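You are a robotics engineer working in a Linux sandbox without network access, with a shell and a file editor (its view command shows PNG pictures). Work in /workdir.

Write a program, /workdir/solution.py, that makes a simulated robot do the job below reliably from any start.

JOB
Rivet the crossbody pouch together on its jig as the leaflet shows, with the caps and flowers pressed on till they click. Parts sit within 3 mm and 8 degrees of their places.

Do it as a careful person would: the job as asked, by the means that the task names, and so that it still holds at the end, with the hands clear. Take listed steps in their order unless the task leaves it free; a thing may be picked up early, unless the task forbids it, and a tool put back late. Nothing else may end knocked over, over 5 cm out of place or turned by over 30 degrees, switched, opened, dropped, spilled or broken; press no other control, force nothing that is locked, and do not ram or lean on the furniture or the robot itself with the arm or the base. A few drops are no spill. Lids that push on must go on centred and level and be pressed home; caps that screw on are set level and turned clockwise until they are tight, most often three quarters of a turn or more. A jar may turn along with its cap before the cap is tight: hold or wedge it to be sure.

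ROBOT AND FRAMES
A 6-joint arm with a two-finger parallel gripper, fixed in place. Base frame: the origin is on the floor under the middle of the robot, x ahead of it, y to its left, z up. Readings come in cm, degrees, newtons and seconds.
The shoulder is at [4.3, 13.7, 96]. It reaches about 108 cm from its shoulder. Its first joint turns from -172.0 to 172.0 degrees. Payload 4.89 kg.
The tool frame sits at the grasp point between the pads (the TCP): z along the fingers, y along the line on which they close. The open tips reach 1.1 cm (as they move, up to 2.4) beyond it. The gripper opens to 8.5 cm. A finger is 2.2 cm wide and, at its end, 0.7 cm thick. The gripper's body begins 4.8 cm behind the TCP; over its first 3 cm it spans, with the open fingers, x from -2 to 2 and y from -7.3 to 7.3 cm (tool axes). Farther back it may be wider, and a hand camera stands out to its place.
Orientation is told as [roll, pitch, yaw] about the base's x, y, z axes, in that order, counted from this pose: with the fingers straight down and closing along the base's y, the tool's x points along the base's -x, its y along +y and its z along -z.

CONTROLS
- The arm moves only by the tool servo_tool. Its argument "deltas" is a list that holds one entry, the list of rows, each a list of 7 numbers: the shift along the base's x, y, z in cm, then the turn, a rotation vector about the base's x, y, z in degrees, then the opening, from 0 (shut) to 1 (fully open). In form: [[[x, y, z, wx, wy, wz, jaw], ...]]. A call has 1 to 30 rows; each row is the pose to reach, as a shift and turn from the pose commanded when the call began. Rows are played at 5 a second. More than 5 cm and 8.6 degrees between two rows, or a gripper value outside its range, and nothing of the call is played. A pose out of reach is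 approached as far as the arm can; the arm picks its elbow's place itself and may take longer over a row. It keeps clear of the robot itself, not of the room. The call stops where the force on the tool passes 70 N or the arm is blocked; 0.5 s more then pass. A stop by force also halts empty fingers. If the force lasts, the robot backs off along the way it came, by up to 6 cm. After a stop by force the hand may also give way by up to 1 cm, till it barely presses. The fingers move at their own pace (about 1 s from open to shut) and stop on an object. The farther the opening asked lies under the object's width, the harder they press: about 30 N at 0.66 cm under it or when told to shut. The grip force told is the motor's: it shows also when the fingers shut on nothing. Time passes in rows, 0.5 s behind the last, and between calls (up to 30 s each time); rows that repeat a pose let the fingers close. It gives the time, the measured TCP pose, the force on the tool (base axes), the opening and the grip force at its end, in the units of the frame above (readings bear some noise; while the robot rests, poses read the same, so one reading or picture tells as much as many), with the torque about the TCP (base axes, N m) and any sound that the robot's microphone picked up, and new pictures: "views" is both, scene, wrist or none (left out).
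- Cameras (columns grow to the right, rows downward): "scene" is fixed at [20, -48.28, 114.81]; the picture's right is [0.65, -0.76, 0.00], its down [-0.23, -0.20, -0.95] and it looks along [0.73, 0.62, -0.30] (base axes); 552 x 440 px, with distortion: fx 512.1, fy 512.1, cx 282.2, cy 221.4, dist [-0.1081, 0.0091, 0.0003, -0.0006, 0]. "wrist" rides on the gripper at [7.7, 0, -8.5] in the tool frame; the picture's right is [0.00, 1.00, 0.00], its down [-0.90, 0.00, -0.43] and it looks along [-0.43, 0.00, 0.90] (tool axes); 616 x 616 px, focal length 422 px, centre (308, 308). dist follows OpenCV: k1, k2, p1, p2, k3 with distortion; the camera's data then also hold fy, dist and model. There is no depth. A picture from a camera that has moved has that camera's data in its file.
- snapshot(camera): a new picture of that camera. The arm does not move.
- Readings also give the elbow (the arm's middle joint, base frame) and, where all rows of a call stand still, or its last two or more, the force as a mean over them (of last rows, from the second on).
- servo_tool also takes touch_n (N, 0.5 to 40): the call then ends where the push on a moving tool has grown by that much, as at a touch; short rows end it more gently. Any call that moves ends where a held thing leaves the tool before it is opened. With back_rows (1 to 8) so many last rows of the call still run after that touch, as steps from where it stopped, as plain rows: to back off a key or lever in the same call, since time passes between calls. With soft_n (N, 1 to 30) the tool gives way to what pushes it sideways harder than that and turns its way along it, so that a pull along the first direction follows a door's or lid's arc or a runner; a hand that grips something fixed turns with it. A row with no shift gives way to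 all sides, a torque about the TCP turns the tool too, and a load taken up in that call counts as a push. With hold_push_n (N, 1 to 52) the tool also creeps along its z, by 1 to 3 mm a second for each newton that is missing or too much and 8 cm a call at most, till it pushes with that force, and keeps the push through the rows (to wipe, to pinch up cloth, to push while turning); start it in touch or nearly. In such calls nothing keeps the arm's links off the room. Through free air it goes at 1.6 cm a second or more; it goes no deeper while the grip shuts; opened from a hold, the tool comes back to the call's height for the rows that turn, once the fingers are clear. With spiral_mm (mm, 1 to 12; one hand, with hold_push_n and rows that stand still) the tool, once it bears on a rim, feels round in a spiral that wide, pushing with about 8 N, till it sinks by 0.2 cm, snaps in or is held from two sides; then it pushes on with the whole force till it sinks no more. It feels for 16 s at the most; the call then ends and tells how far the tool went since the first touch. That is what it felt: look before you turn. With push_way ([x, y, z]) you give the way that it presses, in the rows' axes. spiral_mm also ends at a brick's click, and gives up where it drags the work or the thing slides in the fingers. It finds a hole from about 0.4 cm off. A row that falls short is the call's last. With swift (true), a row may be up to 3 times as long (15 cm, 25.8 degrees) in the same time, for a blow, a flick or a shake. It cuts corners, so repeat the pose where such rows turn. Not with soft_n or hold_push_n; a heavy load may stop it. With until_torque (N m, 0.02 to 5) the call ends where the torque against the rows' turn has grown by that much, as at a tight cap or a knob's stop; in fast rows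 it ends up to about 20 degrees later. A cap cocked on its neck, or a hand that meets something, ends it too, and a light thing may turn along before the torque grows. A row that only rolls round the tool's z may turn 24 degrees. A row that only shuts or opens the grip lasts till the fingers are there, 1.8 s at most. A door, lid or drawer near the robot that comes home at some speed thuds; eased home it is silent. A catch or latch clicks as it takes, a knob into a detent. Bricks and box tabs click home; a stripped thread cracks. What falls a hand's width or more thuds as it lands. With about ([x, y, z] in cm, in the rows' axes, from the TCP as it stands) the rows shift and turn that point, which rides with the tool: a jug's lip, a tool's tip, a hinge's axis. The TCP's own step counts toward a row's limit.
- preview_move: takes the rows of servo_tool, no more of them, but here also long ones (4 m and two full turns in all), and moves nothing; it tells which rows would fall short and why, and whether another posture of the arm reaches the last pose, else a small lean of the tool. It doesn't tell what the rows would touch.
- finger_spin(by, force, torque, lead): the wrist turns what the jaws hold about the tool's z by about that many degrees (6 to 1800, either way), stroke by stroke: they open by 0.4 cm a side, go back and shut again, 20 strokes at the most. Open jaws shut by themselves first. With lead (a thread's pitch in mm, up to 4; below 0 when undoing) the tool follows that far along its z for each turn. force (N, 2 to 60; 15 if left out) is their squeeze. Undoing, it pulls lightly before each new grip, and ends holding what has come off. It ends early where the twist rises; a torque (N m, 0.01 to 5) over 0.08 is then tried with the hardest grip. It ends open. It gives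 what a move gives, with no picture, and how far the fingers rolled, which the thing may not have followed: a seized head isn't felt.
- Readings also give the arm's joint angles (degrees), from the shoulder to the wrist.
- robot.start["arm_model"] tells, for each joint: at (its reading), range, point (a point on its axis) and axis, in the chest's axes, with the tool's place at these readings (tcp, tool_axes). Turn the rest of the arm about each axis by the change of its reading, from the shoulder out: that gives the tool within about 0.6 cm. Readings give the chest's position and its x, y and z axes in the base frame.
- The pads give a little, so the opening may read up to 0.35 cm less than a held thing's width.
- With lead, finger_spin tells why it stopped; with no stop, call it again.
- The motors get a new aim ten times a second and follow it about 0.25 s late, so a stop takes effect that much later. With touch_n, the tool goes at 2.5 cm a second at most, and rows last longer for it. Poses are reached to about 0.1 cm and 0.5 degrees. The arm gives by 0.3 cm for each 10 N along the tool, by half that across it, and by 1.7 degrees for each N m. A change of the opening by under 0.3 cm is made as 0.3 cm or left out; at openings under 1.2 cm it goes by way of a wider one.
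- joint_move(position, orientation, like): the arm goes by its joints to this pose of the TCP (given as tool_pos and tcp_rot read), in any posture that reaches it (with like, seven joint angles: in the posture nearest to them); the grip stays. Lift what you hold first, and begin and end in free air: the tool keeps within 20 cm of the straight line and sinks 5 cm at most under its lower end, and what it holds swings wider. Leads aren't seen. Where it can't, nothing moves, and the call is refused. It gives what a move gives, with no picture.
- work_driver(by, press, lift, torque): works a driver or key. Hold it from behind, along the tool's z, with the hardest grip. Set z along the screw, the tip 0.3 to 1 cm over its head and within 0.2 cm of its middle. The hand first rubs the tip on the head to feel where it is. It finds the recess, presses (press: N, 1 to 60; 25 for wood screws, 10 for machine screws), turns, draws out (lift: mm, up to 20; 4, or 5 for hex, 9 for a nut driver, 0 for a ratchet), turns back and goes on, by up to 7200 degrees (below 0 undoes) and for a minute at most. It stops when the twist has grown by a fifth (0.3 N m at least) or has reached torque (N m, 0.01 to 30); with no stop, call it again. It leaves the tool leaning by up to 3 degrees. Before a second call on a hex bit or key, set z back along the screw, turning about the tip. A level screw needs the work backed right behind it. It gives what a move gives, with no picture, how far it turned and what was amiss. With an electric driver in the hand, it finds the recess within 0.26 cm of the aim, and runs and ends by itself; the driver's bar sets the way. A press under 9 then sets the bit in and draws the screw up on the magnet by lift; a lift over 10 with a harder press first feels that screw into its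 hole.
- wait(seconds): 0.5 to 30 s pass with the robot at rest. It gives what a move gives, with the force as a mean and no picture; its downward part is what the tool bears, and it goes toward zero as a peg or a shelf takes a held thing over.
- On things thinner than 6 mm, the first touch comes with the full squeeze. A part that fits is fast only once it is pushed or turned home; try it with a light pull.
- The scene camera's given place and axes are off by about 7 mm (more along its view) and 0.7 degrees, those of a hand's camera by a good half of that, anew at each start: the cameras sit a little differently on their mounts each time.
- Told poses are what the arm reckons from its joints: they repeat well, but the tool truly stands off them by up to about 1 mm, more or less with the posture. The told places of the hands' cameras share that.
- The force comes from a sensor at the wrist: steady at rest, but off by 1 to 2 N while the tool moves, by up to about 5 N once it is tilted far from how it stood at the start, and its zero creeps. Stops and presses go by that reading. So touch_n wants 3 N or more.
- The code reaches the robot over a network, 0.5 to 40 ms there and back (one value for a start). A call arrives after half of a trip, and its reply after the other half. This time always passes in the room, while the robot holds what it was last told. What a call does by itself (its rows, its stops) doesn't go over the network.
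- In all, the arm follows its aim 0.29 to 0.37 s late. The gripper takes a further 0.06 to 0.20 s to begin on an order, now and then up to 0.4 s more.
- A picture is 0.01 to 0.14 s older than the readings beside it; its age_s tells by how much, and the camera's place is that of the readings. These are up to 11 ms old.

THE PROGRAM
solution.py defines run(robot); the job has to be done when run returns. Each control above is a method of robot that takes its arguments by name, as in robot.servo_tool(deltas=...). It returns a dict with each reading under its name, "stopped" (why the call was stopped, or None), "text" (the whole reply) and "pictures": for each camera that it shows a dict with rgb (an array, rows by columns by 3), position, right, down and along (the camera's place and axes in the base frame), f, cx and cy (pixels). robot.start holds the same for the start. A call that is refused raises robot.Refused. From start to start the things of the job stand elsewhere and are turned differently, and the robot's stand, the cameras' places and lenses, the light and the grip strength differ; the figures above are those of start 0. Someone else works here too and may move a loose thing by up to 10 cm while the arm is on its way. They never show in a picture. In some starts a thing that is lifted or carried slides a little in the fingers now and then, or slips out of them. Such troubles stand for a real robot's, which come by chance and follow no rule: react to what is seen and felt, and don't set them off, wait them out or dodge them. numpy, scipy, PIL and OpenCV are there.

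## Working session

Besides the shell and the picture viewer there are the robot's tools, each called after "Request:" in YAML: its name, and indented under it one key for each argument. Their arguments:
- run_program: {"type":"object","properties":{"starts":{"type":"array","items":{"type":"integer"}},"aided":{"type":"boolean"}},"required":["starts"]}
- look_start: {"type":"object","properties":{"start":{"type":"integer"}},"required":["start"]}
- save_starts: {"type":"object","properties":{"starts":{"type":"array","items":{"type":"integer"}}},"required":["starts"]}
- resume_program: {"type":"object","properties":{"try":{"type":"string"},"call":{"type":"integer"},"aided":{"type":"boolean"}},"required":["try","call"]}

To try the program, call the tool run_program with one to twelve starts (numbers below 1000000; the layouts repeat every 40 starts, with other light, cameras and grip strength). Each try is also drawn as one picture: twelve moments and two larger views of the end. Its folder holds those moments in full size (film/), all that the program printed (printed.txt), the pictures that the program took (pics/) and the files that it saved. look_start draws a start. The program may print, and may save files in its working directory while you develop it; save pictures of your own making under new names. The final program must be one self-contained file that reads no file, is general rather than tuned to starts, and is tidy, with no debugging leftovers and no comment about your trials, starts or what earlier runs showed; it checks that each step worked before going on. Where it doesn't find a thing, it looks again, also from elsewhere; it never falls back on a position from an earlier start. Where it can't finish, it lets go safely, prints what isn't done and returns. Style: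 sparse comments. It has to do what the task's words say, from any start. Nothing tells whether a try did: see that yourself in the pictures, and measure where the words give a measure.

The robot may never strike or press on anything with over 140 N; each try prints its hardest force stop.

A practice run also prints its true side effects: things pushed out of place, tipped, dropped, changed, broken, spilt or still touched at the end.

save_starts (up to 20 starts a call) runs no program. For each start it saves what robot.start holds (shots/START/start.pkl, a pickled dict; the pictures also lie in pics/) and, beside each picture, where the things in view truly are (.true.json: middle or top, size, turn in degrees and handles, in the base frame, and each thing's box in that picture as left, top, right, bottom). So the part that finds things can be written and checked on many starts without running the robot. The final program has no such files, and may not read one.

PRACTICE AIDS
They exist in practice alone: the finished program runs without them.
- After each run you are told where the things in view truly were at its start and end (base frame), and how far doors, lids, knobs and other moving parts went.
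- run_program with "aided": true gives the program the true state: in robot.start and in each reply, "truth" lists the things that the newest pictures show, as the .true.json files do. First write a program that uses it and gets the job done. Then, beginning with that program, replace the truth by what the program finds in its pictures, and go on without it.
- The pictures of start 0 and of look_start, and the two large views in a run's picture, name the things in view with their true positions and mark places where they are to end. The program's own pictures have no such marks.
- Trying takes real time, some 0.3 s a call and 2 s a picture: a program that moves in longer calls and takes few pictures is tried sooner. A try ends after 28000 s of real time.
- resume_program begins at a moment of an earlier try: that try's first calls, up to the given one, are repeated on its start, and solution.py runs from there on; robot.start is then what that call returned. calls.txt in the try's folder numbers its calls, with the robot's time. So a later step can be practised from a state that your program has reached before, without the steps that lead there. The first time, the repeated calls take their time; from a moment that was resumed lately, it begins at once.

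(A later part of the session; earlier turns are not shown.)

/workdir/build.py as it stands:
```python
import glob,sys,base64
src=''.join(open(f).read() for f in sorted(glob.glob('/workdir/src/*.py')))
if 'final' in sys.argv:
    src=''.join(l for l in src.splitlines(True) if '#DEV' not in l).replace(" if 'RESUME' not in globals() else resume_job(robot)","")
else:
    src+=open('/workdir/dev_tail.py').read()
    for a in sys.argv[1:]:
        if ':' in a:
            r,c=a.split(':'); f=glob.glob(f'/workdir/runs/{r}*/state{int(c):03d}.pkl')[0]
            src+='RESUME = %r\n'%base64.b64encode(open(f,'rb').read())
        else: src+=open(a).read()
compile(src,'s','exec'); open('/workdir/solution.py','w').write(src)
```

```bash
cd /workdir && cat src/e_arm.py src/a_geom.py
```

```text
class Unfinished(Exception):
    """The job cannot go on."""


class Trouble(Exception):
    """Something went amiss that another attempt may put right."""


class Arm:
    """Moves the tool through poses and keeps the newest readings."""

    def __init__(self, robot):
        self.robot, self.clicks, self.held_width = robot, 0, None
        self.read(robot.start)
        self.aim, self.jaw = self.tool, min(self.opening, FULL_OPENING)
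        model = robot.start["arm_model"]
        points = np.array(model["point"]) + robot.start["chest position"]
        across, tool_z = np.array(model["axis"][1]), self.tool.R[:, 2]

        def gap(a, b):
            return np.linalg.norm(np.cross(a - b, across))

        self.base = points[0]
        self.stretch = gap(points[3], points[1]) + gap(points[4], points[3])
        self.hand = np.dot(self.tool.t - points[5], tool_z)
        wrist = self.tool.t - self.hand * tool_z
        self.side, self.crank = np.dot(wrist - self.base, across), gap(wrist, points[4])

    def read(self, reply):
        self.reply = reply
        rotation = Rotation.from_euler("xyz", reply["tcp_rot"], degrees=True)
        self.tool = Pose(reply["tool_pos"], rotation.as_matrix() @ TOOL_DOWN)
        self.opening = reply["gripper_width"]
        self.force = np.array(reply.get("mean force", reply["contact_force"]), float)
        self.clicks += any(line.startswith("heard") and ("snap" in line or "click" in line)
                           for line in reply["text"].splitlines())

    def bearing(self, pose):
        """Direction of the arm's plane with the tool at a pose."""
        wrist = pose.t - self.hand * pose.R[:, 2] - self.base
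        return heading(wrist) - np.degrees(np.arcsin(np.clip(self.side / np.hypot(*wrist[:2]), -1, 1)))

    def slack(self, pose):
        """How much farther the arm could stretch with the tool at a pose."""
        across = turn([0, 0, self.bearing(pose)])[:, 1]
        crank = np.cross(pose.R[:, 2], across)
        end = pose.t - self.hand * pose.R[:, 2] - self.crank * crank / np.linalg.norm(crank) - self.side * across
        return self.stretch - np.linalg.norm(end - self.base)

    def wrist_turn(self, pose):
        return wrap(heading(pose.R[:, 1]) - 90 - self.bearing(pose))

    def reaches(self, pose, slack=0.4):
        return self.slack(pose) > slack and abs(self.wrist_turn(pose)) < 171

    def drawn_in(self, pose, slack):
        while self.slack(pose) < slack:
            pose = pose.shifted(turn([0, 0, self.bearing(pose)]) @ [-0.1, 0, 0])
        return pose

    def between(self, a, b, step):
        """Poses from a to b, turning the way round that the wrist allows."""
        swing = self.wrist_turn(b) + self.bearing(b) - self.wrist_turn(a) - self.bearing(a)
        rest = turn_of(turn([0, 0, -swing]) @ b.R @ a.R.T)
        count = int(np.ceil(max(np.linalg.norm(b.t - a.t) / step, (abs(swing) + np.linalg.norm(rest)) / 7.5, 1e-3)))
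        return [self.drawn_in(Pose(a.t + (b.t - a.t) * s, turn([0, 0, swing * s]) @ turn(rest * s) @ a.R), 0.05)
                for s in np.arange(1, count + 1) / count]

    def play(self, poses, opening=None, look=False, **options):
        """Plays poses as rows. Returns whether the last one was reached without a stop."""
        self.jaw = self.jaw if opening is None else opening
        for first in range(0, len(poses), 28):
            rows = np.round([[*(p.t - self.aim.t), *turn_of(p.R @ self.aim.R.T), self.jaw / FULL_OPENING]
                             for p in poses[first:first + 28]], 2)
            views = "wrist" if look and first + 28 >= len(poses) else "none"
            self.read(self.robot.servo_tool(deltas=[rows.tolist()], views=views, **options))
            log_call(self, None)  #DEV
            stopped = self.reply["stopped"] or "out of reach" in self.reply["text"]
            aim = Pose(self.aim.t + rows[-1, :3], turn(rows[-1, 3:6]) @ self.aim.R)
            self.aim = self.tool if stopped or "hold_push_n" in options else aim
            if self.held_width and self.opening < self.held_width - 0.3:
                self.held_width = None
                raise Trouble("the part left the fingers")
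            if stopped:
                return False
        return True

    def move(self, *way, step=4.0, **options):
        poses = []
        for pose in way:
            poses += self.between(poses[-1] if poses else self.aim, pose, step)
        reached = self.play(poses + poses[-1:], **options)
        if reached and np.linalg.norm(self.tool.t - self.aim.t) < 0.15:
            drift = turn(0.25 * turn_of(self.tool.R @ self.aim.R.T))
            self.aim = Pose(self.aim.t + 0.25 * (self.tool.t - self.aim.t), drift @ self.aim.R)
        return reached

    def settle(self, pose, points, within):
        """Comes to a pose afresh until these points, which ride with the tool, read as in place."""
        for attempt in range(7):
            miss = self.tool(points) - pose(points)
            if np.hypot(miss[:, 0], miss[:, 1]).max() < within * (1 + attempt / 8) and np.abs(miss[:, 2]).max() < 0.2:
                return
            aside = pose.shifted(turn([0, 0, 100 * attempt]) @ [0.2, 0.15, 0.1])
            if np.ptp(miss, axis=0).max() > within / 2:
                aside = aside.turned(turn([0, 0, 1.5 * (-1) ** attempt]), aside.t)
            self.move(aside, aside, pose, step=1.0)

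    def grip(self, opening):
        self.held_width = None
        self.play([self.aim] * 3, opening)


"""Rivets the crossbody pouch together on its jig, in the leaflet's order. Units: cm, degrees, N."""
import collections
import contextlib
import copy
import functools
import itertools

import cv2
import numpy as np
from scipy.optimize import least_squares
from scipy.spatial.transform import Rotation

UP = np.array([0.0, 0.0, 1.0])
TOOL_DOWN = np.diag([-1.0, 1.0, -1.0])


def turn(vector):
    return Rotation.from_rotvec(np.array(vector, float), degrees=True).as_matrix()


def turn_of(matrix):
    return Rotation.from_matrix(matrix).as_rotvec(degrees=True)


def wrap(angle, period=360.0):
    return (angle + period / 2) % period - period / 2


def heading(vector):
    return float(np.degrees(np.arctan2(vector[1], vector[0])))


def apart(a, b):
    return float(np.hypot(a[0] - b[0], a[1] - b[1]))


def leaning(yaw, lean):
    """Tool axes with the fingertips swung out from straight down by lean, toward yaw."""
    return turn([0, 0, yaw]) @ turn([0, -lean, 0]) @ TOOL_DOWN


class Pose:
    def __init__(self, t=(0, 0, 0), R=None, yaw=0.0):
        self.t = np.array(t, float)
        self.R = turn([0, 0, yaw]) if R is None else R

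    def __call__(self, points):
        return np.asarray(points, float) @ self.R.T + self.t

    def __mul__(self, other):
        return Pose(self(other.t), self.R @ other.R)

    def inverse(self):
        return Pose(-self.R.T @ self.t, self.R.T)

    def shifted(self, by):
        return Pose(self.t + by, self.R)

    def raised(self, by):
        return self.shifted(UP * by)

    def turned(self, R, about):
        return Pose(R @ (self.t - about) + about, R @ self.R)

    def angle_to(self, other):
        return float(np.linalg.norm(turn_of(self.R @ other.R.T)))

    @property
    def yaw(self):
        return heading(self.R[:, 0])

    @property
    def slant(self):
        return float(np.degrees(np.arccos(np.clip(self.R[2, 2], -1, 1))))
```

```bash
cd /workdir && cp -r src src_v16 && python build.py x9.py && echo ok
```

```text
ok
```

Request:
run_program:
  starts: [579,557,568,534]

```text
start 579: the program ran to its end; ended at 1310 s after 521 calls; force stops 0; side effects: none; picture: runs/058_start579/film.png
truly, at the start (base frame, cm): rivet post middle [68.5, 3.5, 76.3], turned -86.0 degrees; rivet post middle [68.8, -0.6, 76.3], turned -86.0 degrees; rivet post middle [69.1, -4.8, 76.3], turned -86.0 degrees; rivet post middle [72.7, 3.8, 76.3], turned -86.0 degrees; rivet post middle [73.0, -0.3, 76.3], turned -86.0 degrees; rivet post middle [73.3, -4.5, 76.3], turned -86.0 degrees; back panel middle [76.8, 59.1, 76.2], turned -93.0 degrees; tall pocket middle [75.8, 45.1, 76.2], turned -93.0 degrees; short pocket middle [81.6, -14.9, 76.2], turned -86.0 degrees; strap tab middle [70.7, -11.8, 76.0], turned -86.0 degrees; strap tab middle [71.2, -18.7, 76.0], turned -86.0 degrees; rivet cap middle [76.9, 4.2, 76.0], turned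 -86.0 degrees; rivet cap middle [77.2, 0.0, 76.0], turned -86.0 degrees; rivet cap middle [77.5, -4.2, 76.0], turned -86.0 degrees; rivet cap middle [81.1, 4.5, 76.0], turned -86.0 degrees; rivet cap middle [81.4, 0.3, 76.0], turned -86.0 degrees
truly, at the end (base frame, cm): back panel middle [84.0, 21.6, 77.1], turned -90.0 degrees; tall pocket middle [82.1, 21.5, 77.3], turned -90.0 degrees; short pocket middle [80.1, 21.5, 77.6], turned -90.0 degrees; strap tab middle [88.7, 28.1, 77.5], turned 91.0 degrees; strap tab middle [88.9, 15.0, 77.5], turned -91.0 degrees; rivet cap middle [88.8, 25.9, 77.7], turned -85.0 degrees; rivet cap middle [84.8, 25.9, 77.7], turned -3.0 degrees; rivet cap middle [75.3, 25.9, 77.7], turned -85.0 degrees; rivet cap middle [75.3, 17.1, 77.7], turned 70.0 degrees; rivet cap middle [88.8, 17.1, 77.7], turned -23.0 degrees; rivet cap middle [84.8, 17.1, 77.7], turned -85.0 degrees; felt flower middle [78.2, 23.1, 77.8], turned -92.0 degrees; felt flower middle [80.0, 19.6, 77.8], turned -90.0 degrees; rivet jig middle [84.0, 21.5, 76.1], turned -90.0 degrees; crossbody pouch leaflet middle [108.5, 21.5, 88.3], turned -90.0 degrees; rivet tray middle [77.2, -7.7, 75.6], turned -86.0 degrees
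Done: the pouch is riveted together.

start 557: the program ran to its end; ended at 883 s after 365 calls; force stops 0; side effects: none; picture: runs/058_start557/film.png
truly, at the start (base frame, cm): rivet post middle [69.0, 5.9, 76.3], turned -92.0 degrees; rivet post middle [68.8, 1.7, 76.3], turned -92.0 degrees; rivet post middle [68.7, -2.5, 76.3], turned -92.0 degrees; rivet post middle [73.2, 5.8, 76.3], turned -92.0 degrees; rivet post middle [73.0, 1.6, 76.3], turned -92.0 degrees; rivet post middle [72.9, -2.6, 76.3], turned -92.0 degrees; back panel middle [76.3, 59.9, 76.2], turned -87.0 degrees; tall pocket middle [76.8, 45.9, 76.2], turned -87.0 degrees; short pocket middle [80.0, -13.8, 76.2], turned -92.0 degrees; strap tab middle [69.5, -9.5, 76.0], turned -92.0 degrees; strap tab middle [69.2, -16.5, 76.0], turned -92.0 degrees; rivet cap middle [77.4, 5.6, 76.0], turned -92.0 degrees; rivet cap middle [77.2, 1.4, 76.0], turned -92.0 degrees; rivet cap middle [77.1, -2.8, 76.0], turned -92.0 degrees; rivet cap middle [81.6, 5.5, 76.0], turned -92.0 degrees; rivet cap middle [81.4, 1.3, 76.0], turned -92.0 degrees
truly, at the end (base frame, cm): back panel middle [84.0, 21.5, 77.1], turned -90.0 degrees; tall pocket middle [82.1, 21.5, 77.3], turned -90.0 degrees; short pocket middle [80.2, 21.5, 77.6], turned -90.0 degrees; strap tab middle [88.8, 28.0, 77.5], turned 90.0 degrees; strap tab middle [88.8, 14.9, 77.5], turned -91.0 degrees; rivet cap middle [88.8, 17.1, 77.7], turned -7.0 degrees; rivet cap middle [84.8, 25.9, 77.7], turned -93.0 degrees; rivet cap middle [84.9, 17.1, 77.7], turned -93.0 degrees; rivet cap middle [88.8, 25.9, 77.7], turned -93.0 degrees; rivet cap middle [75.4, 17.1, 77.7], turned -69.0 degrees; rivet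 cap middle [75.3, 25.9, 77.7], turned -26.0 degrees; felt flower middle [78.3, 23.1, 77.8], turned 31.0 degrees; felt flower middle [80.1, 19.6, 77.8], turned -92.0 degrees; rivet jig middle [84.0, 21.5, 76.1], turned -90.0 degrees; crossbody pouch leaflet middle [108.5, 21.5, 88.3], turned -90.0 degrees; rivet tray middle [76.4, -6.2, 75.6], turned -92.0 degrees
Done: the pouch is riveted together.

start 568: the program ran to its end; ended at 883 s after 363 calls; force stops 0; side effects: none; picture: runs/058_start568/film.png
truly, at the start (base frame, cm): rivet post middle [70.2, -0.7, 76.3], turned -90.0 degrees; rivet post middle [70.2, -4.9, 76.3], turned -90.0 degrees; rivet post middle [70.2, -9.1, 76.3], turned -90.0 degrees; rivet post middle [74.4, -0.7, 76.3], turned -90.0 degrees; rivet post middle [74.4, -4.9, 76.3], turned -90.0 degrees; rivet post middle [74.4, -9.1, 76.3], turned -90.0 degrees; back panel middle [76.6, 54.7, 76.2], turned -90.0 degrees; tall pocket middle [76.2, 40.7, 76.2], turned -90.0 degrees; short pocket middle [81.9, -20.0, 76.2], turned -90.0 degrees; strap tab middle [71.2, -16.1, 76.0], turned -90.0 degrees; strap tab middle [71.2, -23.1, 76.0], turned -90.0 degrees; rivet cap middle [78.6, -0.7, 76.0], turned -90.0 degrees; rivet cap middle [78.6, -4.9, 76.0], turned -90.0 degrees; rivet cap middle [78.6, -9.1, 76.0], turned -90.0 degrees; rivet cap middle [82.8, -0.7, 76.0], turned -90.0 degrees; rivet cap middle [82.8, -4.9, 76.0], turned -90.0 degrees
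truly, at the end (base frame, cm): back panel middle [84.1, 16.5, 77.1], turned -90.0 degrees; tall pocket middle [82.1, 16.5, 77.3], turned -90.0 degrees; short pocket middle [80.1, 16.5, 77.6], turned -89.0 degrees; strap tab middle [88.7, 23.1, 77.5], turned 90.0 degrees; strap tab middle [88.9, 9.9, 77.5], turned -91.0 degrees; rivet cap middle [88.8, 20.9, 77.7], turned -90.0 degrees; rivet cap middle [84.8, 20.9, 77.7], turned -92.0 degrees; rivet cap middle [75.3, 20.8, 77.7], turned 23.0 degrees; rivet cap middle [75.3, 12.0, 77.7], turned 112.0 degrees; rivet cap middle [88.8, 12.1, 77.7], turned -90.0 degrees; rivet cap middle [84.8, 12.1, 77.7], turned -90.0 degrees; felt flower middle [78.2, 18.0, 77.8], turned -89.0 degrees; felt flower middle [80.1, 14.6, 77.8], turned -150.0 degrees; rivet jig middle [84.0, 16.5, 76.1], turned -90.0 degrees; crossbody pouch leaflet middle [108.5, 16.5, 88.3], turned -90.0 degrees; rivet tray middle [78.0, -12.5, 75.6], turned -90.0 degrees
Done: the pouch is riveted together.

start 534: the program ran to its end; ended at 918 s after 395 calls; force stops 0; side effects: none; picture: runs/058_start534/film.png
truly, at the start (base frame, cm): rivet post middle [70.3, 0.4, 76.3], turned -92.0 degrees; rivet post middle [70.2, -3.8, 76.3], turned -92.0 degrees; rivet post middle [70.1, -8.0, 76.3], turned -92.0 degrees; rivet post middle [74.5, 0.3, 76.3], turned -92.0 degrees; rivet post middle [74.4, -3.9, 76.3], turned -92.0 degrees; rivet post middle [74.3, -8.1, 76.3], turned -92.0 degrees; back panel middle [76.7, 50.3, 76.2], turned -90.0 degrees; tall pocket middle [76.2, 36.3, 76.2], turned -90.0 degrees; short pocket middle [81.5, -19.2, 76.2], turned -92.0 degrees; strap tab middle [71.0, -15.0, 76.0],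 turned -92.0 degrees; strap tab middle [70.8, -22.0, 76.0], turned -92.0 degrees; rivet cap middle [78.7, 0.2, 76.0], turned -92.0 degrees; rivet cap middle [78.6, -4.0, 76.0], turned -92.0 degrees; rivet cap middle [78.5, -8.2, 76.0], turned -92.0 degrees; rivet cap middle [82.9, 0.1, 76.0], turned -92.0 degrees; rivet cap middle [82.8, -4.1, 76.0], turned -92.0 degrees
truly, at the end (base frame, cm): back panel middle [84.1, 16.5, 77.1], turned -90.0 degrees; tall pocket middle [82.1, 16.5, 77.3], turned -90.0 degrees; short pocket middle [80.0, 16.5, 77.6], turned -90.0 degrees; strap tab middle [88.8, 23.1, 77.5], turned 90.0 degrees; strap tab middle [88.8, 9.9, 77.5], turned -91.0 degrees; rivet cap middle [88.8, 12.1, 77.7], turned 84.0 degrees; rivet cap middle [84.8, 12.1, 77.7], turned -115.0 degrees; rivet cap middle [75.3, 20.9, 77.7], turned -91.0 degrees; rivet cap middle [88.8, 20.9, 77.7], turned 68.0 degrees; rivet cap middle [84.8, 20.9, 77.7], turned -95.0 degrees; rivet cap middle [75.3, 12.1, 77.7], turned -92.0 degrees; felt flower middle [78.1, 18.1, 77.8], turned -89.0 degrees; felt flower middle [79.9, 14.6, 77.8], turned -89.0 degrees; rivet jig middle [84.0, 16.5, 76.1], turned -90.0 degrees; crossbody pouch leaflet middle [108.5, 16.5, 88.3], turned -90.0 degrees; panel tray middle [76.6, 43.3, 75.6], turned -90.0 degrees
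Done: the pouch is riveted together.
```

```bash
cd /workdir && cp final_v14.py solution.py && for d in runs/058_*; do echo == $d; grep -E "^(FALL|RESCUE|TROUBLE|NOGRIP|DRAG|SWEEP|BAD|NO )" $d/log.txt | cut -c1-150; done
```

```text
== runs/058_start534
FALL cap 1 [np.float64(-9.380422691937941), 9.605379354096344]
TROUBLE cap 1 the part left the fingers v48 [ -7.01 -18.21   4.85] 0.0
TROUBLE cap 1 the part left the fingers v55 [ -2.71 -12.15   5.12] 0.0
RESCUE rivet cap (1.18, 0.0, 0.0) 0.0 180 -52 97 to [ -6.04 -17.25   1.67]
RESCUE rivet cap (1.2, 0.35, 0.0) 0.0 -180 18.0 0 to [ -2.74 -19.12   1.85]
RESCUE rivet cap (1.18, 0.0, 0.0) 0.0 180 -52 89.99964713097724 to [ -5.98 -20.43   1.77]
FALL cap 2 [np.float64(9.326559407060417), 0.43185387434487743]
TROUBLE cap 2 the part left the fingers v79 [ 11.49 -27.87   4.89] 0.0
RESCUE rivet cap (1.2, 0.35, np.float64(0.15)) 0.0 -180 1 0 to [ -3.34 -17.31   1.65]
FALL cap 3 [np.float64(-9.512852534751264), 10.314491040817154]
TROUBLE cap 3 the part left the fingers v93 [ -7.13 -17.53   4.88] 0.0
RESCUE rivet cap (1.2, 0.35, np.float64(0.15)) 0.0 0 1 0 to [ -3.34 -18.11   1.65]
FALL cap 4 [np.float64(-9.399370778649116), 0.11167078135108224]
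TROUBLE cap 4 the part left the fingers v106 [ -7.27 -27.67   4.87] 0.0
RESCUE rivet cap (1.2, 0.35, np.float64(0.15)) 0.0 0 1 0 to [ -3.62 -28.5    1.65]
FALL pink flower [np.float64(-8.432922400759209), 8.04278954162807]
TROUBLE pink flower the part left the fingers v127 [ -6.61 -19.73   4.77] 0.0
== runs/058_start557
TROUBLE cap 2 the rivet cap is not where it was v50 [  2.13 -15.97   4.99] 2.28
FALL cap 3 [-9.064384699040316, 13.310718466248225]
TROUBLE cap 3 the part left the fingers v59 [ -7.66 -14.11   4.87] 0.0
NOGRIP rivet cap [ -7.53 -14.13  -0.47] 0.0003624859883515796
FALL cap 4 [8.68518024663497, 13.52348795711657]
TROUBLE cap 4 the part left the fingers v75 [ 10.13 -14.46   4.82] 0.0
NOGRIP rivet cap [ 10.19 -14.84  -0.5 ] 0.0001084292530739686
NOGRIP rivet cap [ -7.52 -14.13  -0.48] 0.0002545333937647976
DRAG [ 0.71 -0.71  0.  ] [67.48  7.66 78.74] 0.10166695957127558
FALL cap 5 [-9.2013773429757, 13.439642984300654]
TROUBLE cap 5 the part left the fingers v93 [ -8.25 -13.93   4.85] 0.0
NOGRIP rivet cap [ 10.2  -14.85  -0.51] 6.977477856150432e-05
RESCUE pink flower (2.9, 0.35, 0.0) 0.0 -150 1 0 to [ -1.55 -19.38   1.59]
NOGRIP rivet cap [ 10.2  -14.85  -0.51] 6.977477856150432e-05
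DRAG [-0.71 -0.71  0.  ] [85.41  6.62 78.7 ] 0.6181055132957312
NOGRIP rivet cap [ -7.82 -14.06  -0.48] 0.0002468513426853476
DRAG [ 0.5  -0.87  0.  ] [67.24  7.78 78.74] 0.10226716846811712
FALL cap 6 [2.611866686915631, 13.449192555878321]
TROUBLE cap 6 the part left the fingers v116 [  4.06 -14.4    4.88] 0.0
RESCUE rivet cap (1.2, 0.35, np.float64(0.15)) 0.0 -90 1 0 to [ -4.67 -24.1    1.65]
FALL yellow flower [np.float64(-8.494727905991569), 10.438453433799934]
TROUBLE yellow flower the part left the fingers v129 [ -7.67 -16.94   4.8 ] 0.0
== runs/058_start568
FALL cap 1 [-9.485506412954253, 13.501297905900989]
TROUBLE cap 1 the part left the fingers v48 [ -7.23 -15.48   4.82] 0.0
NOGRIP rivet cap [ -6.99 -15.52  -0.45] 0.0001148825331508204
FALL cap 5 [-5.535304419297347, 13.4545441893737]
TROUBLE cap 5 the part left the fingers v68 [ -3.21 -15.46   4.87] 0.0
NOGRIP rivet cap [ -3.09 -15.13  -0.5 ] 9.036701005066341e-05
DRAG [-0.26 -0.97  0.  ] [72.08  0.74 78.71] 0.6343684878265918
RESCUE rivet cap (1.3, 0.35, 0.0) 0.0 -150 18.0 0 to [ -2.87 -20.02   1.85]
RESCUE rivet cap (1.18, 0.0, 0.0) 0.0 180 -52 89.99985571173745 to [ -6.03 -21.61   1.77]
NOGRIP rivet cap [ -6.98 -15.5   -0.46] 0.00011537322257005589
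DRAG [ 0.5  -0.87  0.  ] [68.18  1.19 78.75] 0.12321379775440278
RESCUE rivet cap (1.2, 1.85, np.float64(0.17)) 0.15 150 1 0 to [ -4.14 -19.99   1.8 ]
FALL yellow flower [2.153888831182437, 12.557526155587382]
TROUBLE yellow flower the part left the fingers v103 [  3.91 -16.39   4.81] 0.0
RESCUE yellow flower (2.15, 0.95, 0.0) 0.0 60 18.0 0 to [ -2.37 -20.77   1.85]
TROUBLE yellow flower the fingers missed the yellow flower v108 [  4.64 -16.88   2.28] 3.84
FALL pink flower [np.float64(8.538558677673716), 5.0214093823018136]
TROUBLE pink flower the part left the fingers v118 [ 10.39 -24.01   4.69] 0.0
== runs/058_start579
TROUBLE post 2 the part left the fingers v12 [-1.05 -9.27  5.36] 0.0
RESCUE rivet post (1.2, 1.85, 0.0) 0.0 165 1 0 to [ -3.12 -21.11   1.65]
RESCUE rivet post (1.18, 0.0, 0.0) 0.0 180 -52 97 to [ -4.5  -21.27   1.67]
TROUBLE post 2 the part left the fingers v29 [ 9.95 -5.47  5.39] 0.0
FALL post 4 [-8.605704315765593, 13.320656140267214]
TROUBLE post 4 the part left the fingers v41 [ -8.36 -16.4    5.04] 0.0
RESCUE rivet post (0.48, 0.5, 0.0) 0.0 0 18.0 0 to [ -6.06 -18.97   2.63]
TROUBLE right tab the part left the fingers v82 [ -3.25 -28.64   5.2 ] 0.0
FALL cap 1 [8.191993077023463, 13.41704479524809]
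TROUBLE cap 1 the part left the fingers v93 [  8.56 -15.1    4.82] 0.0
NOGRIP rivet cap [  8.71 -15.14  -0.5 ] 6.743730992656839e-05
FALL cap 2 [5.74065233385269, 13.525573190790993]
TROUBLE cap 2 the part left the fingers v107 [  6.01 -15.19   4.85] 0.0
RESCUE rivet cap (1.2, 0.35, np.float64(0.15)) 0.3 -90 1 0 to [ -5.16 -18.91   1.95]
TROUBLE cap 2 the part left the fingers v113 [ -5.17 -18.93   2.79] 0.0
RESCUE rivet cap (1.1, 1.5, 0.0) 0.0 -105 1 0 to [ -3.94 -19.47   1.65]
RESCUE rivet cap (1.18, 0.0, 0.0) 0.0 180 -52 89.99974380813565 to [ -7.59 -21.5    1.77]
RESCUE rivet cap (1.18, 0.0, 0.0) 0.0 180 -52 97 to [ -7.62 -23.09   1.67]
RESCUE rivet cap (1.3, 0.35, 0.0) 0.0 -150 18.0 0 to [ -4.78 -22.12   1.85]
RESCUE rivet cap (1.18, 0.0, 0.0) 0.0 180 -52 89.99961605341329 to [ -7.41 -23.91   1.77]
FALL cap 3 [3.546482352908974, 13.516265419449509]
TROUBLE cap 3 the part left the fingers v147 [  3.78 -15.31   4.83] 0.0
RESCUE rivet cap (1.2, 0.35, np.float64(0.15)) 0.0 -75 1 0 to [ -4.35 -19.66   1.65]
NOGRIP rivet cap [  8.72 -15.14  -0.5 ] 0.00010289655048624295
DRAG [-0.87 -0.5   0.  ] [84.39  6.49 78.79] 0.07925117192642972
NOGRIP rivet cap [  7.25 -15.98  -0.48] 0.00015920990017262006
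RESCUE pink flower (3.2, 0.35, np.float64(0.11)) 0.0 0 30 0 to [ -5.57 -19.74   1.79]
FALL cap 6 [5.991747293333329, 13.449810754589471]
TROUBLE cap 6 the part left the fingers v174 [  6.3  -15.19   4.87] 0.0
RESCUE rivet cap (1.2, 0.35, np.float64(0.15)) 0.0 -90 1 0 to [ -4.8  -24.52   1.65]
FALL yellow flower [np.float64(8.402394109386725), 1.9839426786947794]
TROUBLE yellow flower the part left the fingers v187 [  9.09 -26.42   4.74] 0.0
```

View /workdir/runs/058_start579/film.png

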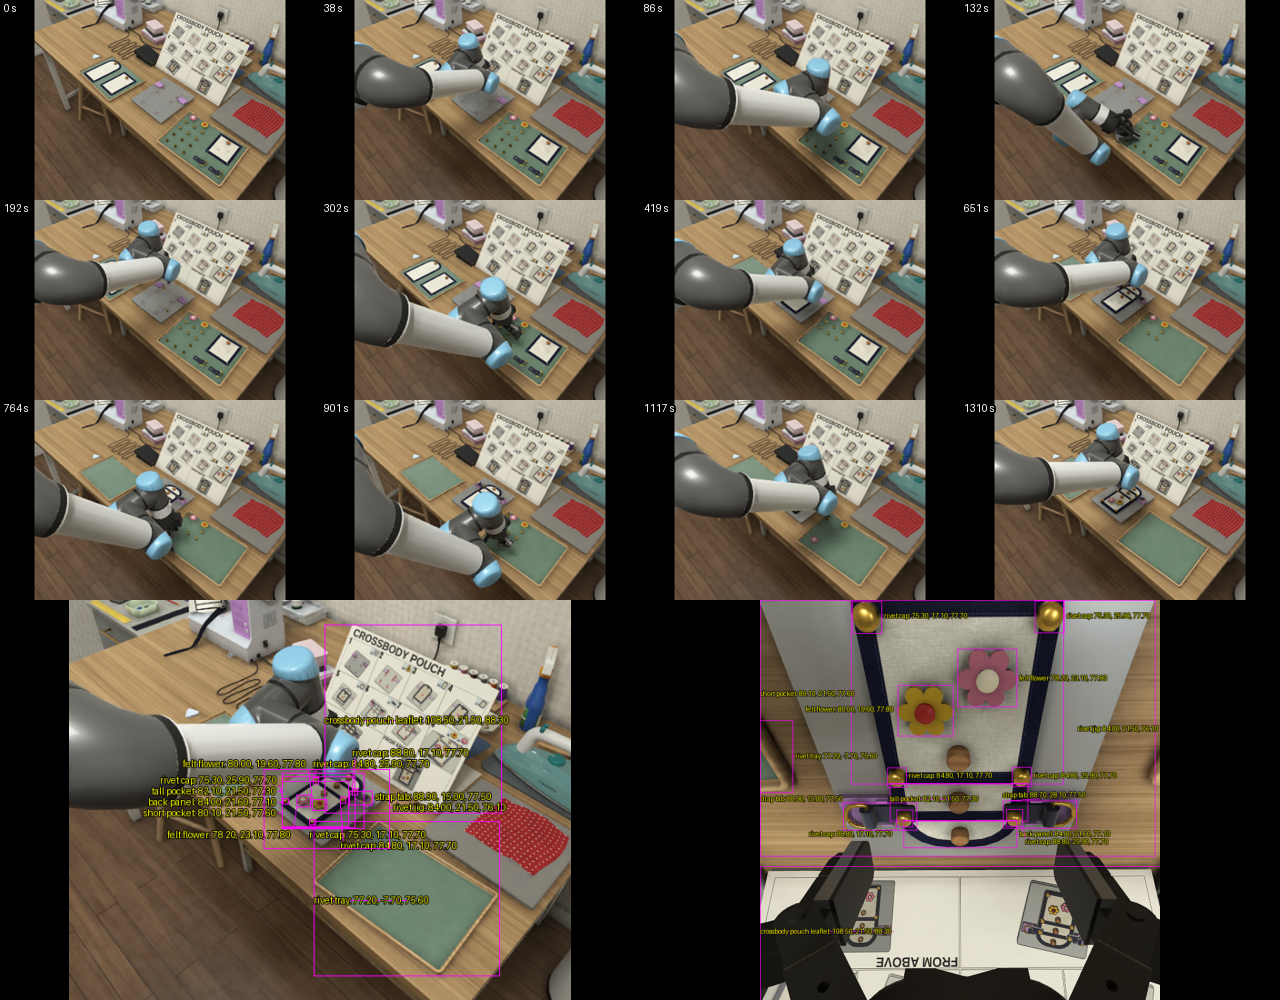

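```bash
cd /workdir && cat x6.py x7.py && python build.py x6.py && echo ok
```

```text
# practice only: let parts fall on their way, to test the recovery
_P = dict(post=0.2, panel=0.6, tab=0.9, cap=0.4, flower=0.9)
_seen, _rng, _carry, _play = set(), [], Job.carry, Arm.play
def _c(self, step, height):
    if not _rng: _rng.append(np.random.default_rng(int(abs(self.jig.t.sum()) * 1e6) % 2 ** 31))
    kind = "panel" if step.part in PANELS else "flower" if step.part in STUDS else step.part.name.split()[1]
    if step.name not in _seen and _rng[0].random() < _P[kind]:
        self.arm.fall = (_rng[0].uniform(0.15, 1.0), step.name, self)
    _seen.add(step.name)
    return _carry(self, step, height)
def _p(self, poses, opening=None, look=False, **options):
    fall, self.fall = getattr(self, "fall", None), None
    if not fall: return _play(self, poses, opening, look, **options)
    poses = poses[:22]; k = max(1, int(fall[0] * (len(poses) - 3)))
    poses = (poses + poses[-1:] * 4)[:k + 3]; wide = self.held_width + (1.2 if "flower" in fall[1] else 0.6)
    poses += poses[-1:] * 3
    rows = np.round([[*(p.t - self.aim.t), *turn_of(p.R @ self.aim.R.T), wide / FULL_OPENING * (k <= i < k + 4)] for i, p in enumerate(poses)], 2)
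    self.read(self.robot.servo_tool(deltas=[rows.tolist()], views="none")); self.aim = self.tool
    print("FALL", fall[1], fall[2].jig.inverse()(poses[k].t), self.opening)
    return _play(self, [self.aim] * 2) and _play(self, poses[-1:], opening, look, **options)
Job.carry, Arm.play = _c, _p

# practice only: let posts and caps fall into the gap beside the jig, to test the recovery
_seen, _rng, _carry = set(), [], Job.carry
def _c(self, step, height):
    if not _rng: _rng.append(np.random.default_rng(int(abs(self.jig.t.sum()) * 1e6) % 2 ** 31))
    new = step.name not in _seen; _seen.add(step.name)
    if new and step.part in (POST, CAP) and _rng[0].random() < 0.45 and -1 in self.trays:
        part, grip, held = self.load
        u = _rng[0].uniform(-1, 8); v = (self.jig.inverse()(self.trays[-1]([u - 1, 15, 0]))[1] - 9.9) / 2 + _rng[0].uniform(-0.5, 0.5)
        self.travel(Pose(self.jig([u, v, _rng[0].uniform(0.5, 2.5)]), step.seat.R) * held.inverse(), step=2.5)
        w = self.arm.held_width; self.arm.grip(w + 0.8); self.arm.move(self.arm.aim.raised(1)); self.arm.grip(0.0)
        print("FALL", step.name, u, v)
        raise Trouble("the part left the fingers")
    return _carry(self, step, height)
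Job.carry = _c
ok
```

Request:
run_program:
  starts: [601,612,623,634,645,656]

```text
start 601: the program ran to its end; ended at 1017 s after 409 calls; force stops 0; side effects: none; picture: runs/059_start601/film.png
truly, at the start (base frame, cm): rivet post middle [70.2, -10.7, 76.3], turned -90.0 degrees; rivet post middle [70.2, -14.9, 76.3], turned -90.0 degrees; rivet post middle [70.2, -19.1, 76.3], turned -90.0 degrees; rivet post middle [74.4, -10.7, 76.3], turned -90.0 degrees; rivet post middle [74.4, -14.9, 76.3], turned -90.0 degrees; rivet post middle [74.4, -19.1, 76.3], turned -90.0 degrees; back panel middle [77.9, 42.3, 76.2], turned -93.0 degrees; tall pocket middle [76.7, 28.3, 76.2], turned -93.0 degrees; short pocket middle [81.9, -30.0, 76.2], turned -90.0 degrees; strap tab middle [71.2, -26.1, 76.0], turned -90.0 degrees; strap tab middle [71.2, -33.1, 76.0], turned -90.0 degrees; rivet cap middle [78.6, -10.7, 76.0], turned -90.0 degrees; rivet cap middle [78.6, -14.9, 76.0], turned -90.0 degrees; rivet cap middle [78.6, -19.1, 76.0], turned -90.0 degrees; rivet cap middle [82.8, -10.7, 76.0], turned -90.0 degrees; rivet cap middle [82.8, -14.9, 76.0], turned -90.0 degrees
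truly, at the end (base frame, cm): back panel middle [83.9, 6.4, 77.1], turned -90.0 degrees; tall pocket middle [82.0, 6.4, 77.3], turned -90.0 degrees; short pocket middle [80.0, 6.4, 77.6], turned -90.0 degrees; strap tab middle [88.7, 13.1, 77.5], turned 89.0 degrees; strap tab middle [88.8, -0.1, 77.5], turned -91.0 degrees; rivet cap middle [88.8, 2.0, 77.7], turned -157.0 degrees; rivet cap middle [84.8, 10.9, 77.7], turned -91.0 degrees; rivet cap middle [75.3, 10.9, 77.7], turned -100.0 degrees; rivet cap middle [88.8, 10.9, 77.7], turned -156.0 degrees; rivet cap middle [84.8, 2.0, 77.7], turned -120.0 degrees; rivet cap middle [75.3, 2.0, 77.7], turned 21.0 degrees; felt flower middle [78.1, 8.0, 77.8], turned -29.0 degrees; felt flower middle [79.9, 4.5, 77.8], turned -90.0 degrees; rivet jig middle [84.0, 6.5, 76.1], turned -90.0 degrees; crossbody pouch leaflet middle [108.5, 6.5, 88.3], turned -90.0 degrees; panel tray middle [77.5, 35.3, 75.6], turned -93.0 degrees
Done: the pouch is riveted together.

start 612: the program ran to its end; ended at 896 s after 357 calls; force stops 0; side effects: none; picture: runs/059_start612/film.png
truly, at the start (base frame, cm): rivet post middle [74.5, -0.8, 76.3], turned -89.0 degrees; rivet post middle [74.6, -5.0, 76.3], turned -89.0 degrees; rivet post middle [74.6, -9.2, 76.3], turned -89.0 degrees; rivet post middle [78.7, -0.7, 76.3], turned -89.0 degrees; rivet post middle [78.7, -4.9, 76.3], turned -89.0 degrees; rivet post middle [78.8, -9.1, 76.3], turned -89.0 degrees; back panel middle [81.9, 53.3, 76.2], turned -92.0 degrees; tall pocket middle [81.0, 39.3, 76.2], turned -92.0 degrees; short pocket middle [86.5, -19.8, 76.2], turned -89.0 degrees; strap tab middle [75.8, -16.2, 76.0], turned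 -89.0 degrees; strap tab middle [75.9, -23.2, 76.0], turned -89.0 degrees; rivet cap middle [82.9, -0.6, 76.0], turned -89.0 degrees; rivet cap middle [82.9, -4.8, 76.0], turned -89.0 degrees; rivet cap middle [83.0, -9.0, 76.0], turned -89.0 degrees; rivet cap middle [87.1, -0.5, 76.0], turned -89.0 degrees; rivet cap middle [87.1, -4.7, 76.0], turned -89.0 degrees
truly, at the end (base frame, cm): back panel middle [89.0, 16.5, 77.1], turned -90.0 degrees; tall pocket middle [87.1, 16.5, 77.3], turned -90.0 degrees; short pocket middle [85.1, 16.5, 77.6], turned -90.0 degrees; strap tab middle [93.8, 23.0, 77.5], turned 90.0 degrees; strap tab middle [93.8, 10.0, 77.5], turned -90.0 degrees; rivet cap middle [93.8, 12.1, 77.7], turned -89.0 degrees; rivet cap middle [89.8, 12.1, 77.7], turned -89.0 degrees; rivet cap middle [80.3, 20.9, 77.7], turned -87.0 degrees; rivet cap middle [93.8, 20.9, 77.7], turned -89.0 degrees; rivet cap middle [89.8, 20.9, 77.7], turned -86.0 degrees; rivet cap middle [80.3, 12.1, 77.7], turned -107.0 degrees; felt flower middle [83.1, 18.1, 77.8], turned -31.0 degrees; felt flower middle [85.0, 14.6, 77.8], turned -31.0 degrees; rivet jig middle [89.0, 16.5, 76.1], turned -90.0 degrees; crossbody pouch leaflet middle [113.5, 16.5, 88.3], turned -90.0 degrees; rivet tray middle [82.5, -12.3, 75.6], turned -89.0 degrees
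Done: the pouch is riveted together.

start 623: the program ran to its end; ended at 1104 s after 421 calls; force stops 0; side effects: none; picture: runs/059_start623/film.png
truly, at the start (base frame, cm): rivet post middle [78.6, 4.9, 76.3], turned -87.0 degrees; rivet post middle [78.9, 0.7, 76.3], turned -87.0 degrees; rivet post middle [79.1, -3.5, 76.3], turned -87.0 degrees; rivet post middle [82.8, 5.1, 76.3], turned -87.0 degrees; rivet post middle [83.1, 0.9, 76.3], turned -87.0 degrees; rivet post middle [83.3, -3.2, 76.3], turned -87.0 degrees; back panel middle [85.6, 55.9, 76.2], turned -90.0 degrees; tall pocket middle [85.3, 41.9, 76.2], turned -90.0 degrees; short pocket middle [91.5, -13.7, 76.2], turned -87.0 degrees; strap tab middle [80.6, -10.4, 76.0], turned -87.0 degrees; strap tab middle [81.0, -17.4, 76.0], turned -87.0 degrees; rivet cap middle [87.0, 5.4, 76.0], turned -87.0 degrees; rivet cap middle [87.3, 1.2, 76.0], turned -87.0 degrees; rivet cap middle [87.5, -3.0, 76.0], turned -87.0 degrees; rivet cap middle [91.2, 5.6, 76.0], turned -87.0 degrees; rivet cap middle [91.5, 1.4, 76.0], turned -87.0 degrees
truly, at the end (base frame, cm): back panel middle [94.1, 21.5, 77.1], turned -90.0 degrees; tall pocket middle [92.1, 21.5, 77.3], turned -90.0 degrees; short pocket middle [90.1, 21.5, 77.6], turned -90.0 degrees; strap tab middle [98.7, 28.0, 77.5], turned 90.0 degrees; strap tab middle [98.8, 14.9, 77.5], turned -91.0 degrees; rivet cap middle [85.3, 25.9, 77.7], turned -87.0 degrees; rivet cap middle [98.8, 25.9, 77.7], turned -86.0 degrees; rivet cap middle [98.8, 17.1, 77.7], turned -86.0 degrees; rivet cap middle [94.8, 17.1, 77.7], turned -86.0 degrees; rivet cap middle [94.8, 25.9, 77.7], turned 111.0 degrees; rivet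 cap middle [85.3, 17.1, 77.7], turned -85.0 degrees; felt flower middle [95.1, 2.9, 76.1], turned -86.0 degrees; felt flower middle [94.8, 10.8, 76.4], turned -62.0 degrees; rivet tray middle [87.3, -8.6, 75.6], turned -86.0 degrees; pressing board middle [113.5, -14.5, 75.6], turned -90.0 degrees; dotted cotton piece middle [116.1, -16.5, 76.3], its own corners [[107.9, -7.2, 76.2], [107.7, -24.6, 76.6], [123.2, -25.3, 76.3], [123.5, -7.9, 76.2]], 100% lying open
Not done: yellow flower, pink flower (no yellow flower could be found).

start 634: the program ran to its end; ended at 1120 s after 458 calls; force stops 0; side effects: none; picture: runs/059_start634/film.png
truly, at the start (base frame, cm): rivet post middle [80.0, 4.8, 76.3], turned -94.0 degrees; rivet post middle [79.7, 0.6, 76.3], turned -94.0 degrees; rivet post middle [79.4, -3.6, 76.3], turned -94.0 degrees; rivet post middle [84.2, 4.5, 76.3], turned -94.0 degrees; rivet post middle [83.9, 0.3, 76.3], turned -94.0 degrees; rivet post middle [83.6, -3.9, 76.3], turned -94.0 degrees; back panel middle [87.2, 55.5, 76.2], turned -92.0 degrees; tall pocket middle [86.4, 41.5, 76.2], turned -92.0 degrees; short pocket middle [90.4, -15.3, 76.2], turned -94.0 degrees; strap tab middle [80.0, -10.7, 76.0], turned -94.0 degrees; strap tab middle [79.5, -17.6, 76.0], turned -94.0 degrees; rivet cap middle [88.4, 4.2, 76.0], turned -94.0 degrees; rivet cap middle [88.1, 0.0, 76.0], turned -94.0 degrees; rivet cap middle [87.8, -4.2, 76.0], turned -94.0 degrees; rivet cap middle [92.5, 3.9, 76.0], turned -94.0 degrees; rivet cap middle [92.3, -0.2, 76.0], turned -94.0 degrees
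truly, at the end (base frame, cm): back panel middle [93.9, 21.5, 77.1], turned -90.0 degrees; tall pocket middle [92.0, 21.5, 77.3], turned -90.0 degrees; short pocket middle [90.0, 21.5, 77.6], turned -90.0 degrees; strap tab middle [98.7, 28.1, 77.5], turned 88.0 degrees; strap tab middle [98.8, 14.9, 77.5], turned -90.0 degrees; rivet cap middle [85.3, 25.9, 77.7], turned 157.0 degrees; rivet cap middle [98.8, 17.1, 77.7], turned -95.0 degrees; rivet cap middle [94.8, 25.9, 77.7], turned -142.0 degrees; rivet cap middle [94.8, 17.1, 77.7], turned -42.0 degrees; rivet cap middle [98.8, 25.9, 77.7], turned -95.0 degrees; rivet cap middle [85.3, 17.1, 77.7], turned -95.0 degrees; felt flower middle [88.1, 23.1, 77.8], turned -148.0 degrees; felt flower middle [89.9, 19.6, 77.8], turned -30.0 degrees; rivet jig middle [94.0, 21.5, 76.1], turned -90.0 degrees; crossbody pouch leaflet middle [118.5, 21.5, 88.3], turned -90.0 degrees; panel tray middle [87.0, 48.5, 75.6], turned -92.0 degrees
Done: the pouch is riveted together.

start 645: the program ran to its end; ended at 1123 s after 462 calls; force stops 0; side effects: none; picture: runs/059_start645/film.png
truly, at the start (base frame, cm): rivet post middle [75.2, -4.1, 76.3], turned -90.0 degrees; rivet post middle [79.4, -4.1, 76.3], turned -90.0 degrees; back panel middle [82.6, 58.9, 76.2], turned -88.0 degrees; tall pocket middle [82.6, 44.9, 76.2], turned -88.0 degrees; short pocket middle [86.9, -15.0, 76.2], turned -90.0 degrees; strap tab middle [76.2, -11.1, 76.0], turned -90.0 degrees; strap tab middle [76.2, -18.1, 76.0], turned -90.0 degrees; rivet cap middle [83.6, 0.1, 76.0], turned -90.0 degrees; rivet cap middle [83.6, -4.1, 76.0], turned -90.0 degrees; rivet cap middle [87.8, 0.1, 76.0],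 turned -90.0 degrees; rivet cap middle [87.8, -4.1, 76.0], turned -90.0 degrees; felt flower middle [91.5, 3.5, 76.1], turned -90.0 degrees; felt flower middle [91.5, -2.5, 76.1], turned -90.0 degrees
truly, at the end (base frame, cm): back panel middle [89.0, 21.5, 77.1], turned -90.0 degrees; tall pocket middle [87.0, 21.5, 77.3], turned -90.0 degrees; short pocket middle [85.0, 21.5, 77.6], turned -90.0 degrees; strap tab middle [93.7, 28.1, 77.5], turned 92.0 degrees; strap tab middle [93.8, 15.0, 77.5], turned -92.0 degrees; rivet cap middle [93.8, 25.9, 77.7], turned -174.0 degrees; rivet cap middle [89.8, 17.1, 77.7], turned -89.0 degrees; rivet cap middle [80.3, 25.9, 77.7], turned -90.0 degrees; rivet cap middle [93.8, 17.1, 77.7], turned -90.0 degrees; rivet cap middle [89.8, 25.9, 77.7], turned -89.0 degrees; rivet cap middle [80.3, 17.1, 77.7], turned -90.0 degrees; felt flower middle [83.1, 23.1, 77.8], turned -92.0 degrees; felt flower middle [84.9, 19.6, 77.8], turned -150.0 degrees; rivet jig middle [89.0, 21.5, 76.1], turned -90.0 degrees; crossbody pouch leaflet middle [113.5, 21.5, 88.3], turned -90.0 degrees; rivet tray middle [83.0, -7.5, 75.6], turned -90.0 degrees
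truly, parts that move: sewing pedal turns from 0 (shut) to 11 (open) degrees: -0 at the start, -0 to -0 on the way, -0 at the end
Done: the pouch is riveted together.

start 656: the program ran to its end; ended at 1323 s after 538 calls; force stops 0; side effects: none; picture: runs/059_start656/film.png
truly, at the start (base frame, cm): rivet post middle [74.9, -0.8, 76.3], turned -91.0 degrees; rivet post middle [74.8, -5.0, 76.3], turned -91.0 degrees; rivet post middle [74.7, -9.2, 76.3], turned -91.0 degrees; rivet post middle [79.1, -0.9, 76.3], turned -91.0 degrees; rivet post middle [79.0, -5.1, 76.3], turned -91.0 degrees; rivet post middle [78.9, -9.3, 76.3], turned -91.0 degrees; back panel middle [82.2, 50.9, 76.2], turned -91.0 degrees; tall pocket middle [81.6, 37.0, 76.2], turned -91.0 degrees; short pocket middle [86.3, -20.3, 76.2], turned -91.0 degrees; strap tab middle [75.7, -16.3, 76.0], turned -91.0 degrees; strap tab middle [75.5, -23.3, 76.0], turned -91.0 degrees; rivet cap middle [83.3, -1.0, 76.0], turned -91.0 degrees; rivet cap middle [83.2, -5.2, 76.0], turned -91.0 degrees; rivet cap middle [83.1, -9.4, 76.0], turned -91.0 degrees; rivet cap middle [87.5, -1.1, 76.0], turned -91.0 degrees; rivet cap middle [87.4, -5.3, 76.0], turned -91.0 degrees
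truly, at the end (base frame, cm): back panel middle [89.0, 16.5, 77.1], turned -90.0 degrees; tall pocket middle [87.1, 16.5, 77.3], turned -90.0 degrees; short pocket middle [85.1, 16.5, 77.6], turned -90.0 degrees; strap tab middle [93.8, 23.0, 77.5], turned 90.0 degrees; strap tab middle [93.9, 9.9, 77.5], turned -91.0 degrees; rivet cap middle [93.8, 12.1, 77.7], turned -91.0 degrees; rivet cap middle [89.8, 12.1, 77.7], turned -169.0 degrees; rivet cap middle [80.3, 20.9, 77.7], turned -91.0 degrees; rivet cap middle [93.8, 20.9, 77.7], turned 159.0 degrees; rivet cap middle [89.8, 20.9, 77.7], turned -113.0 degrees; rivet cap middle [80.3, 12.1, 77.7], turned -90.0 degrees; felt flower middle [83.2, 18.1, 77.8], turned -89.0 degrees; felt flower middle [85.0, 14.6, 77.8], turned -89.0 degrees; rivet jig middle [89.0, 16.5, 76.1], turned -90.0 degrees; crossbody pouch leaflet middle [113.5, 16.5, 88.3], turned -90.0 degrees; panel tray middle [82.1, 44.0, 75.6], turned -91.0 degrees
Done: the pouch is riveted together.
```

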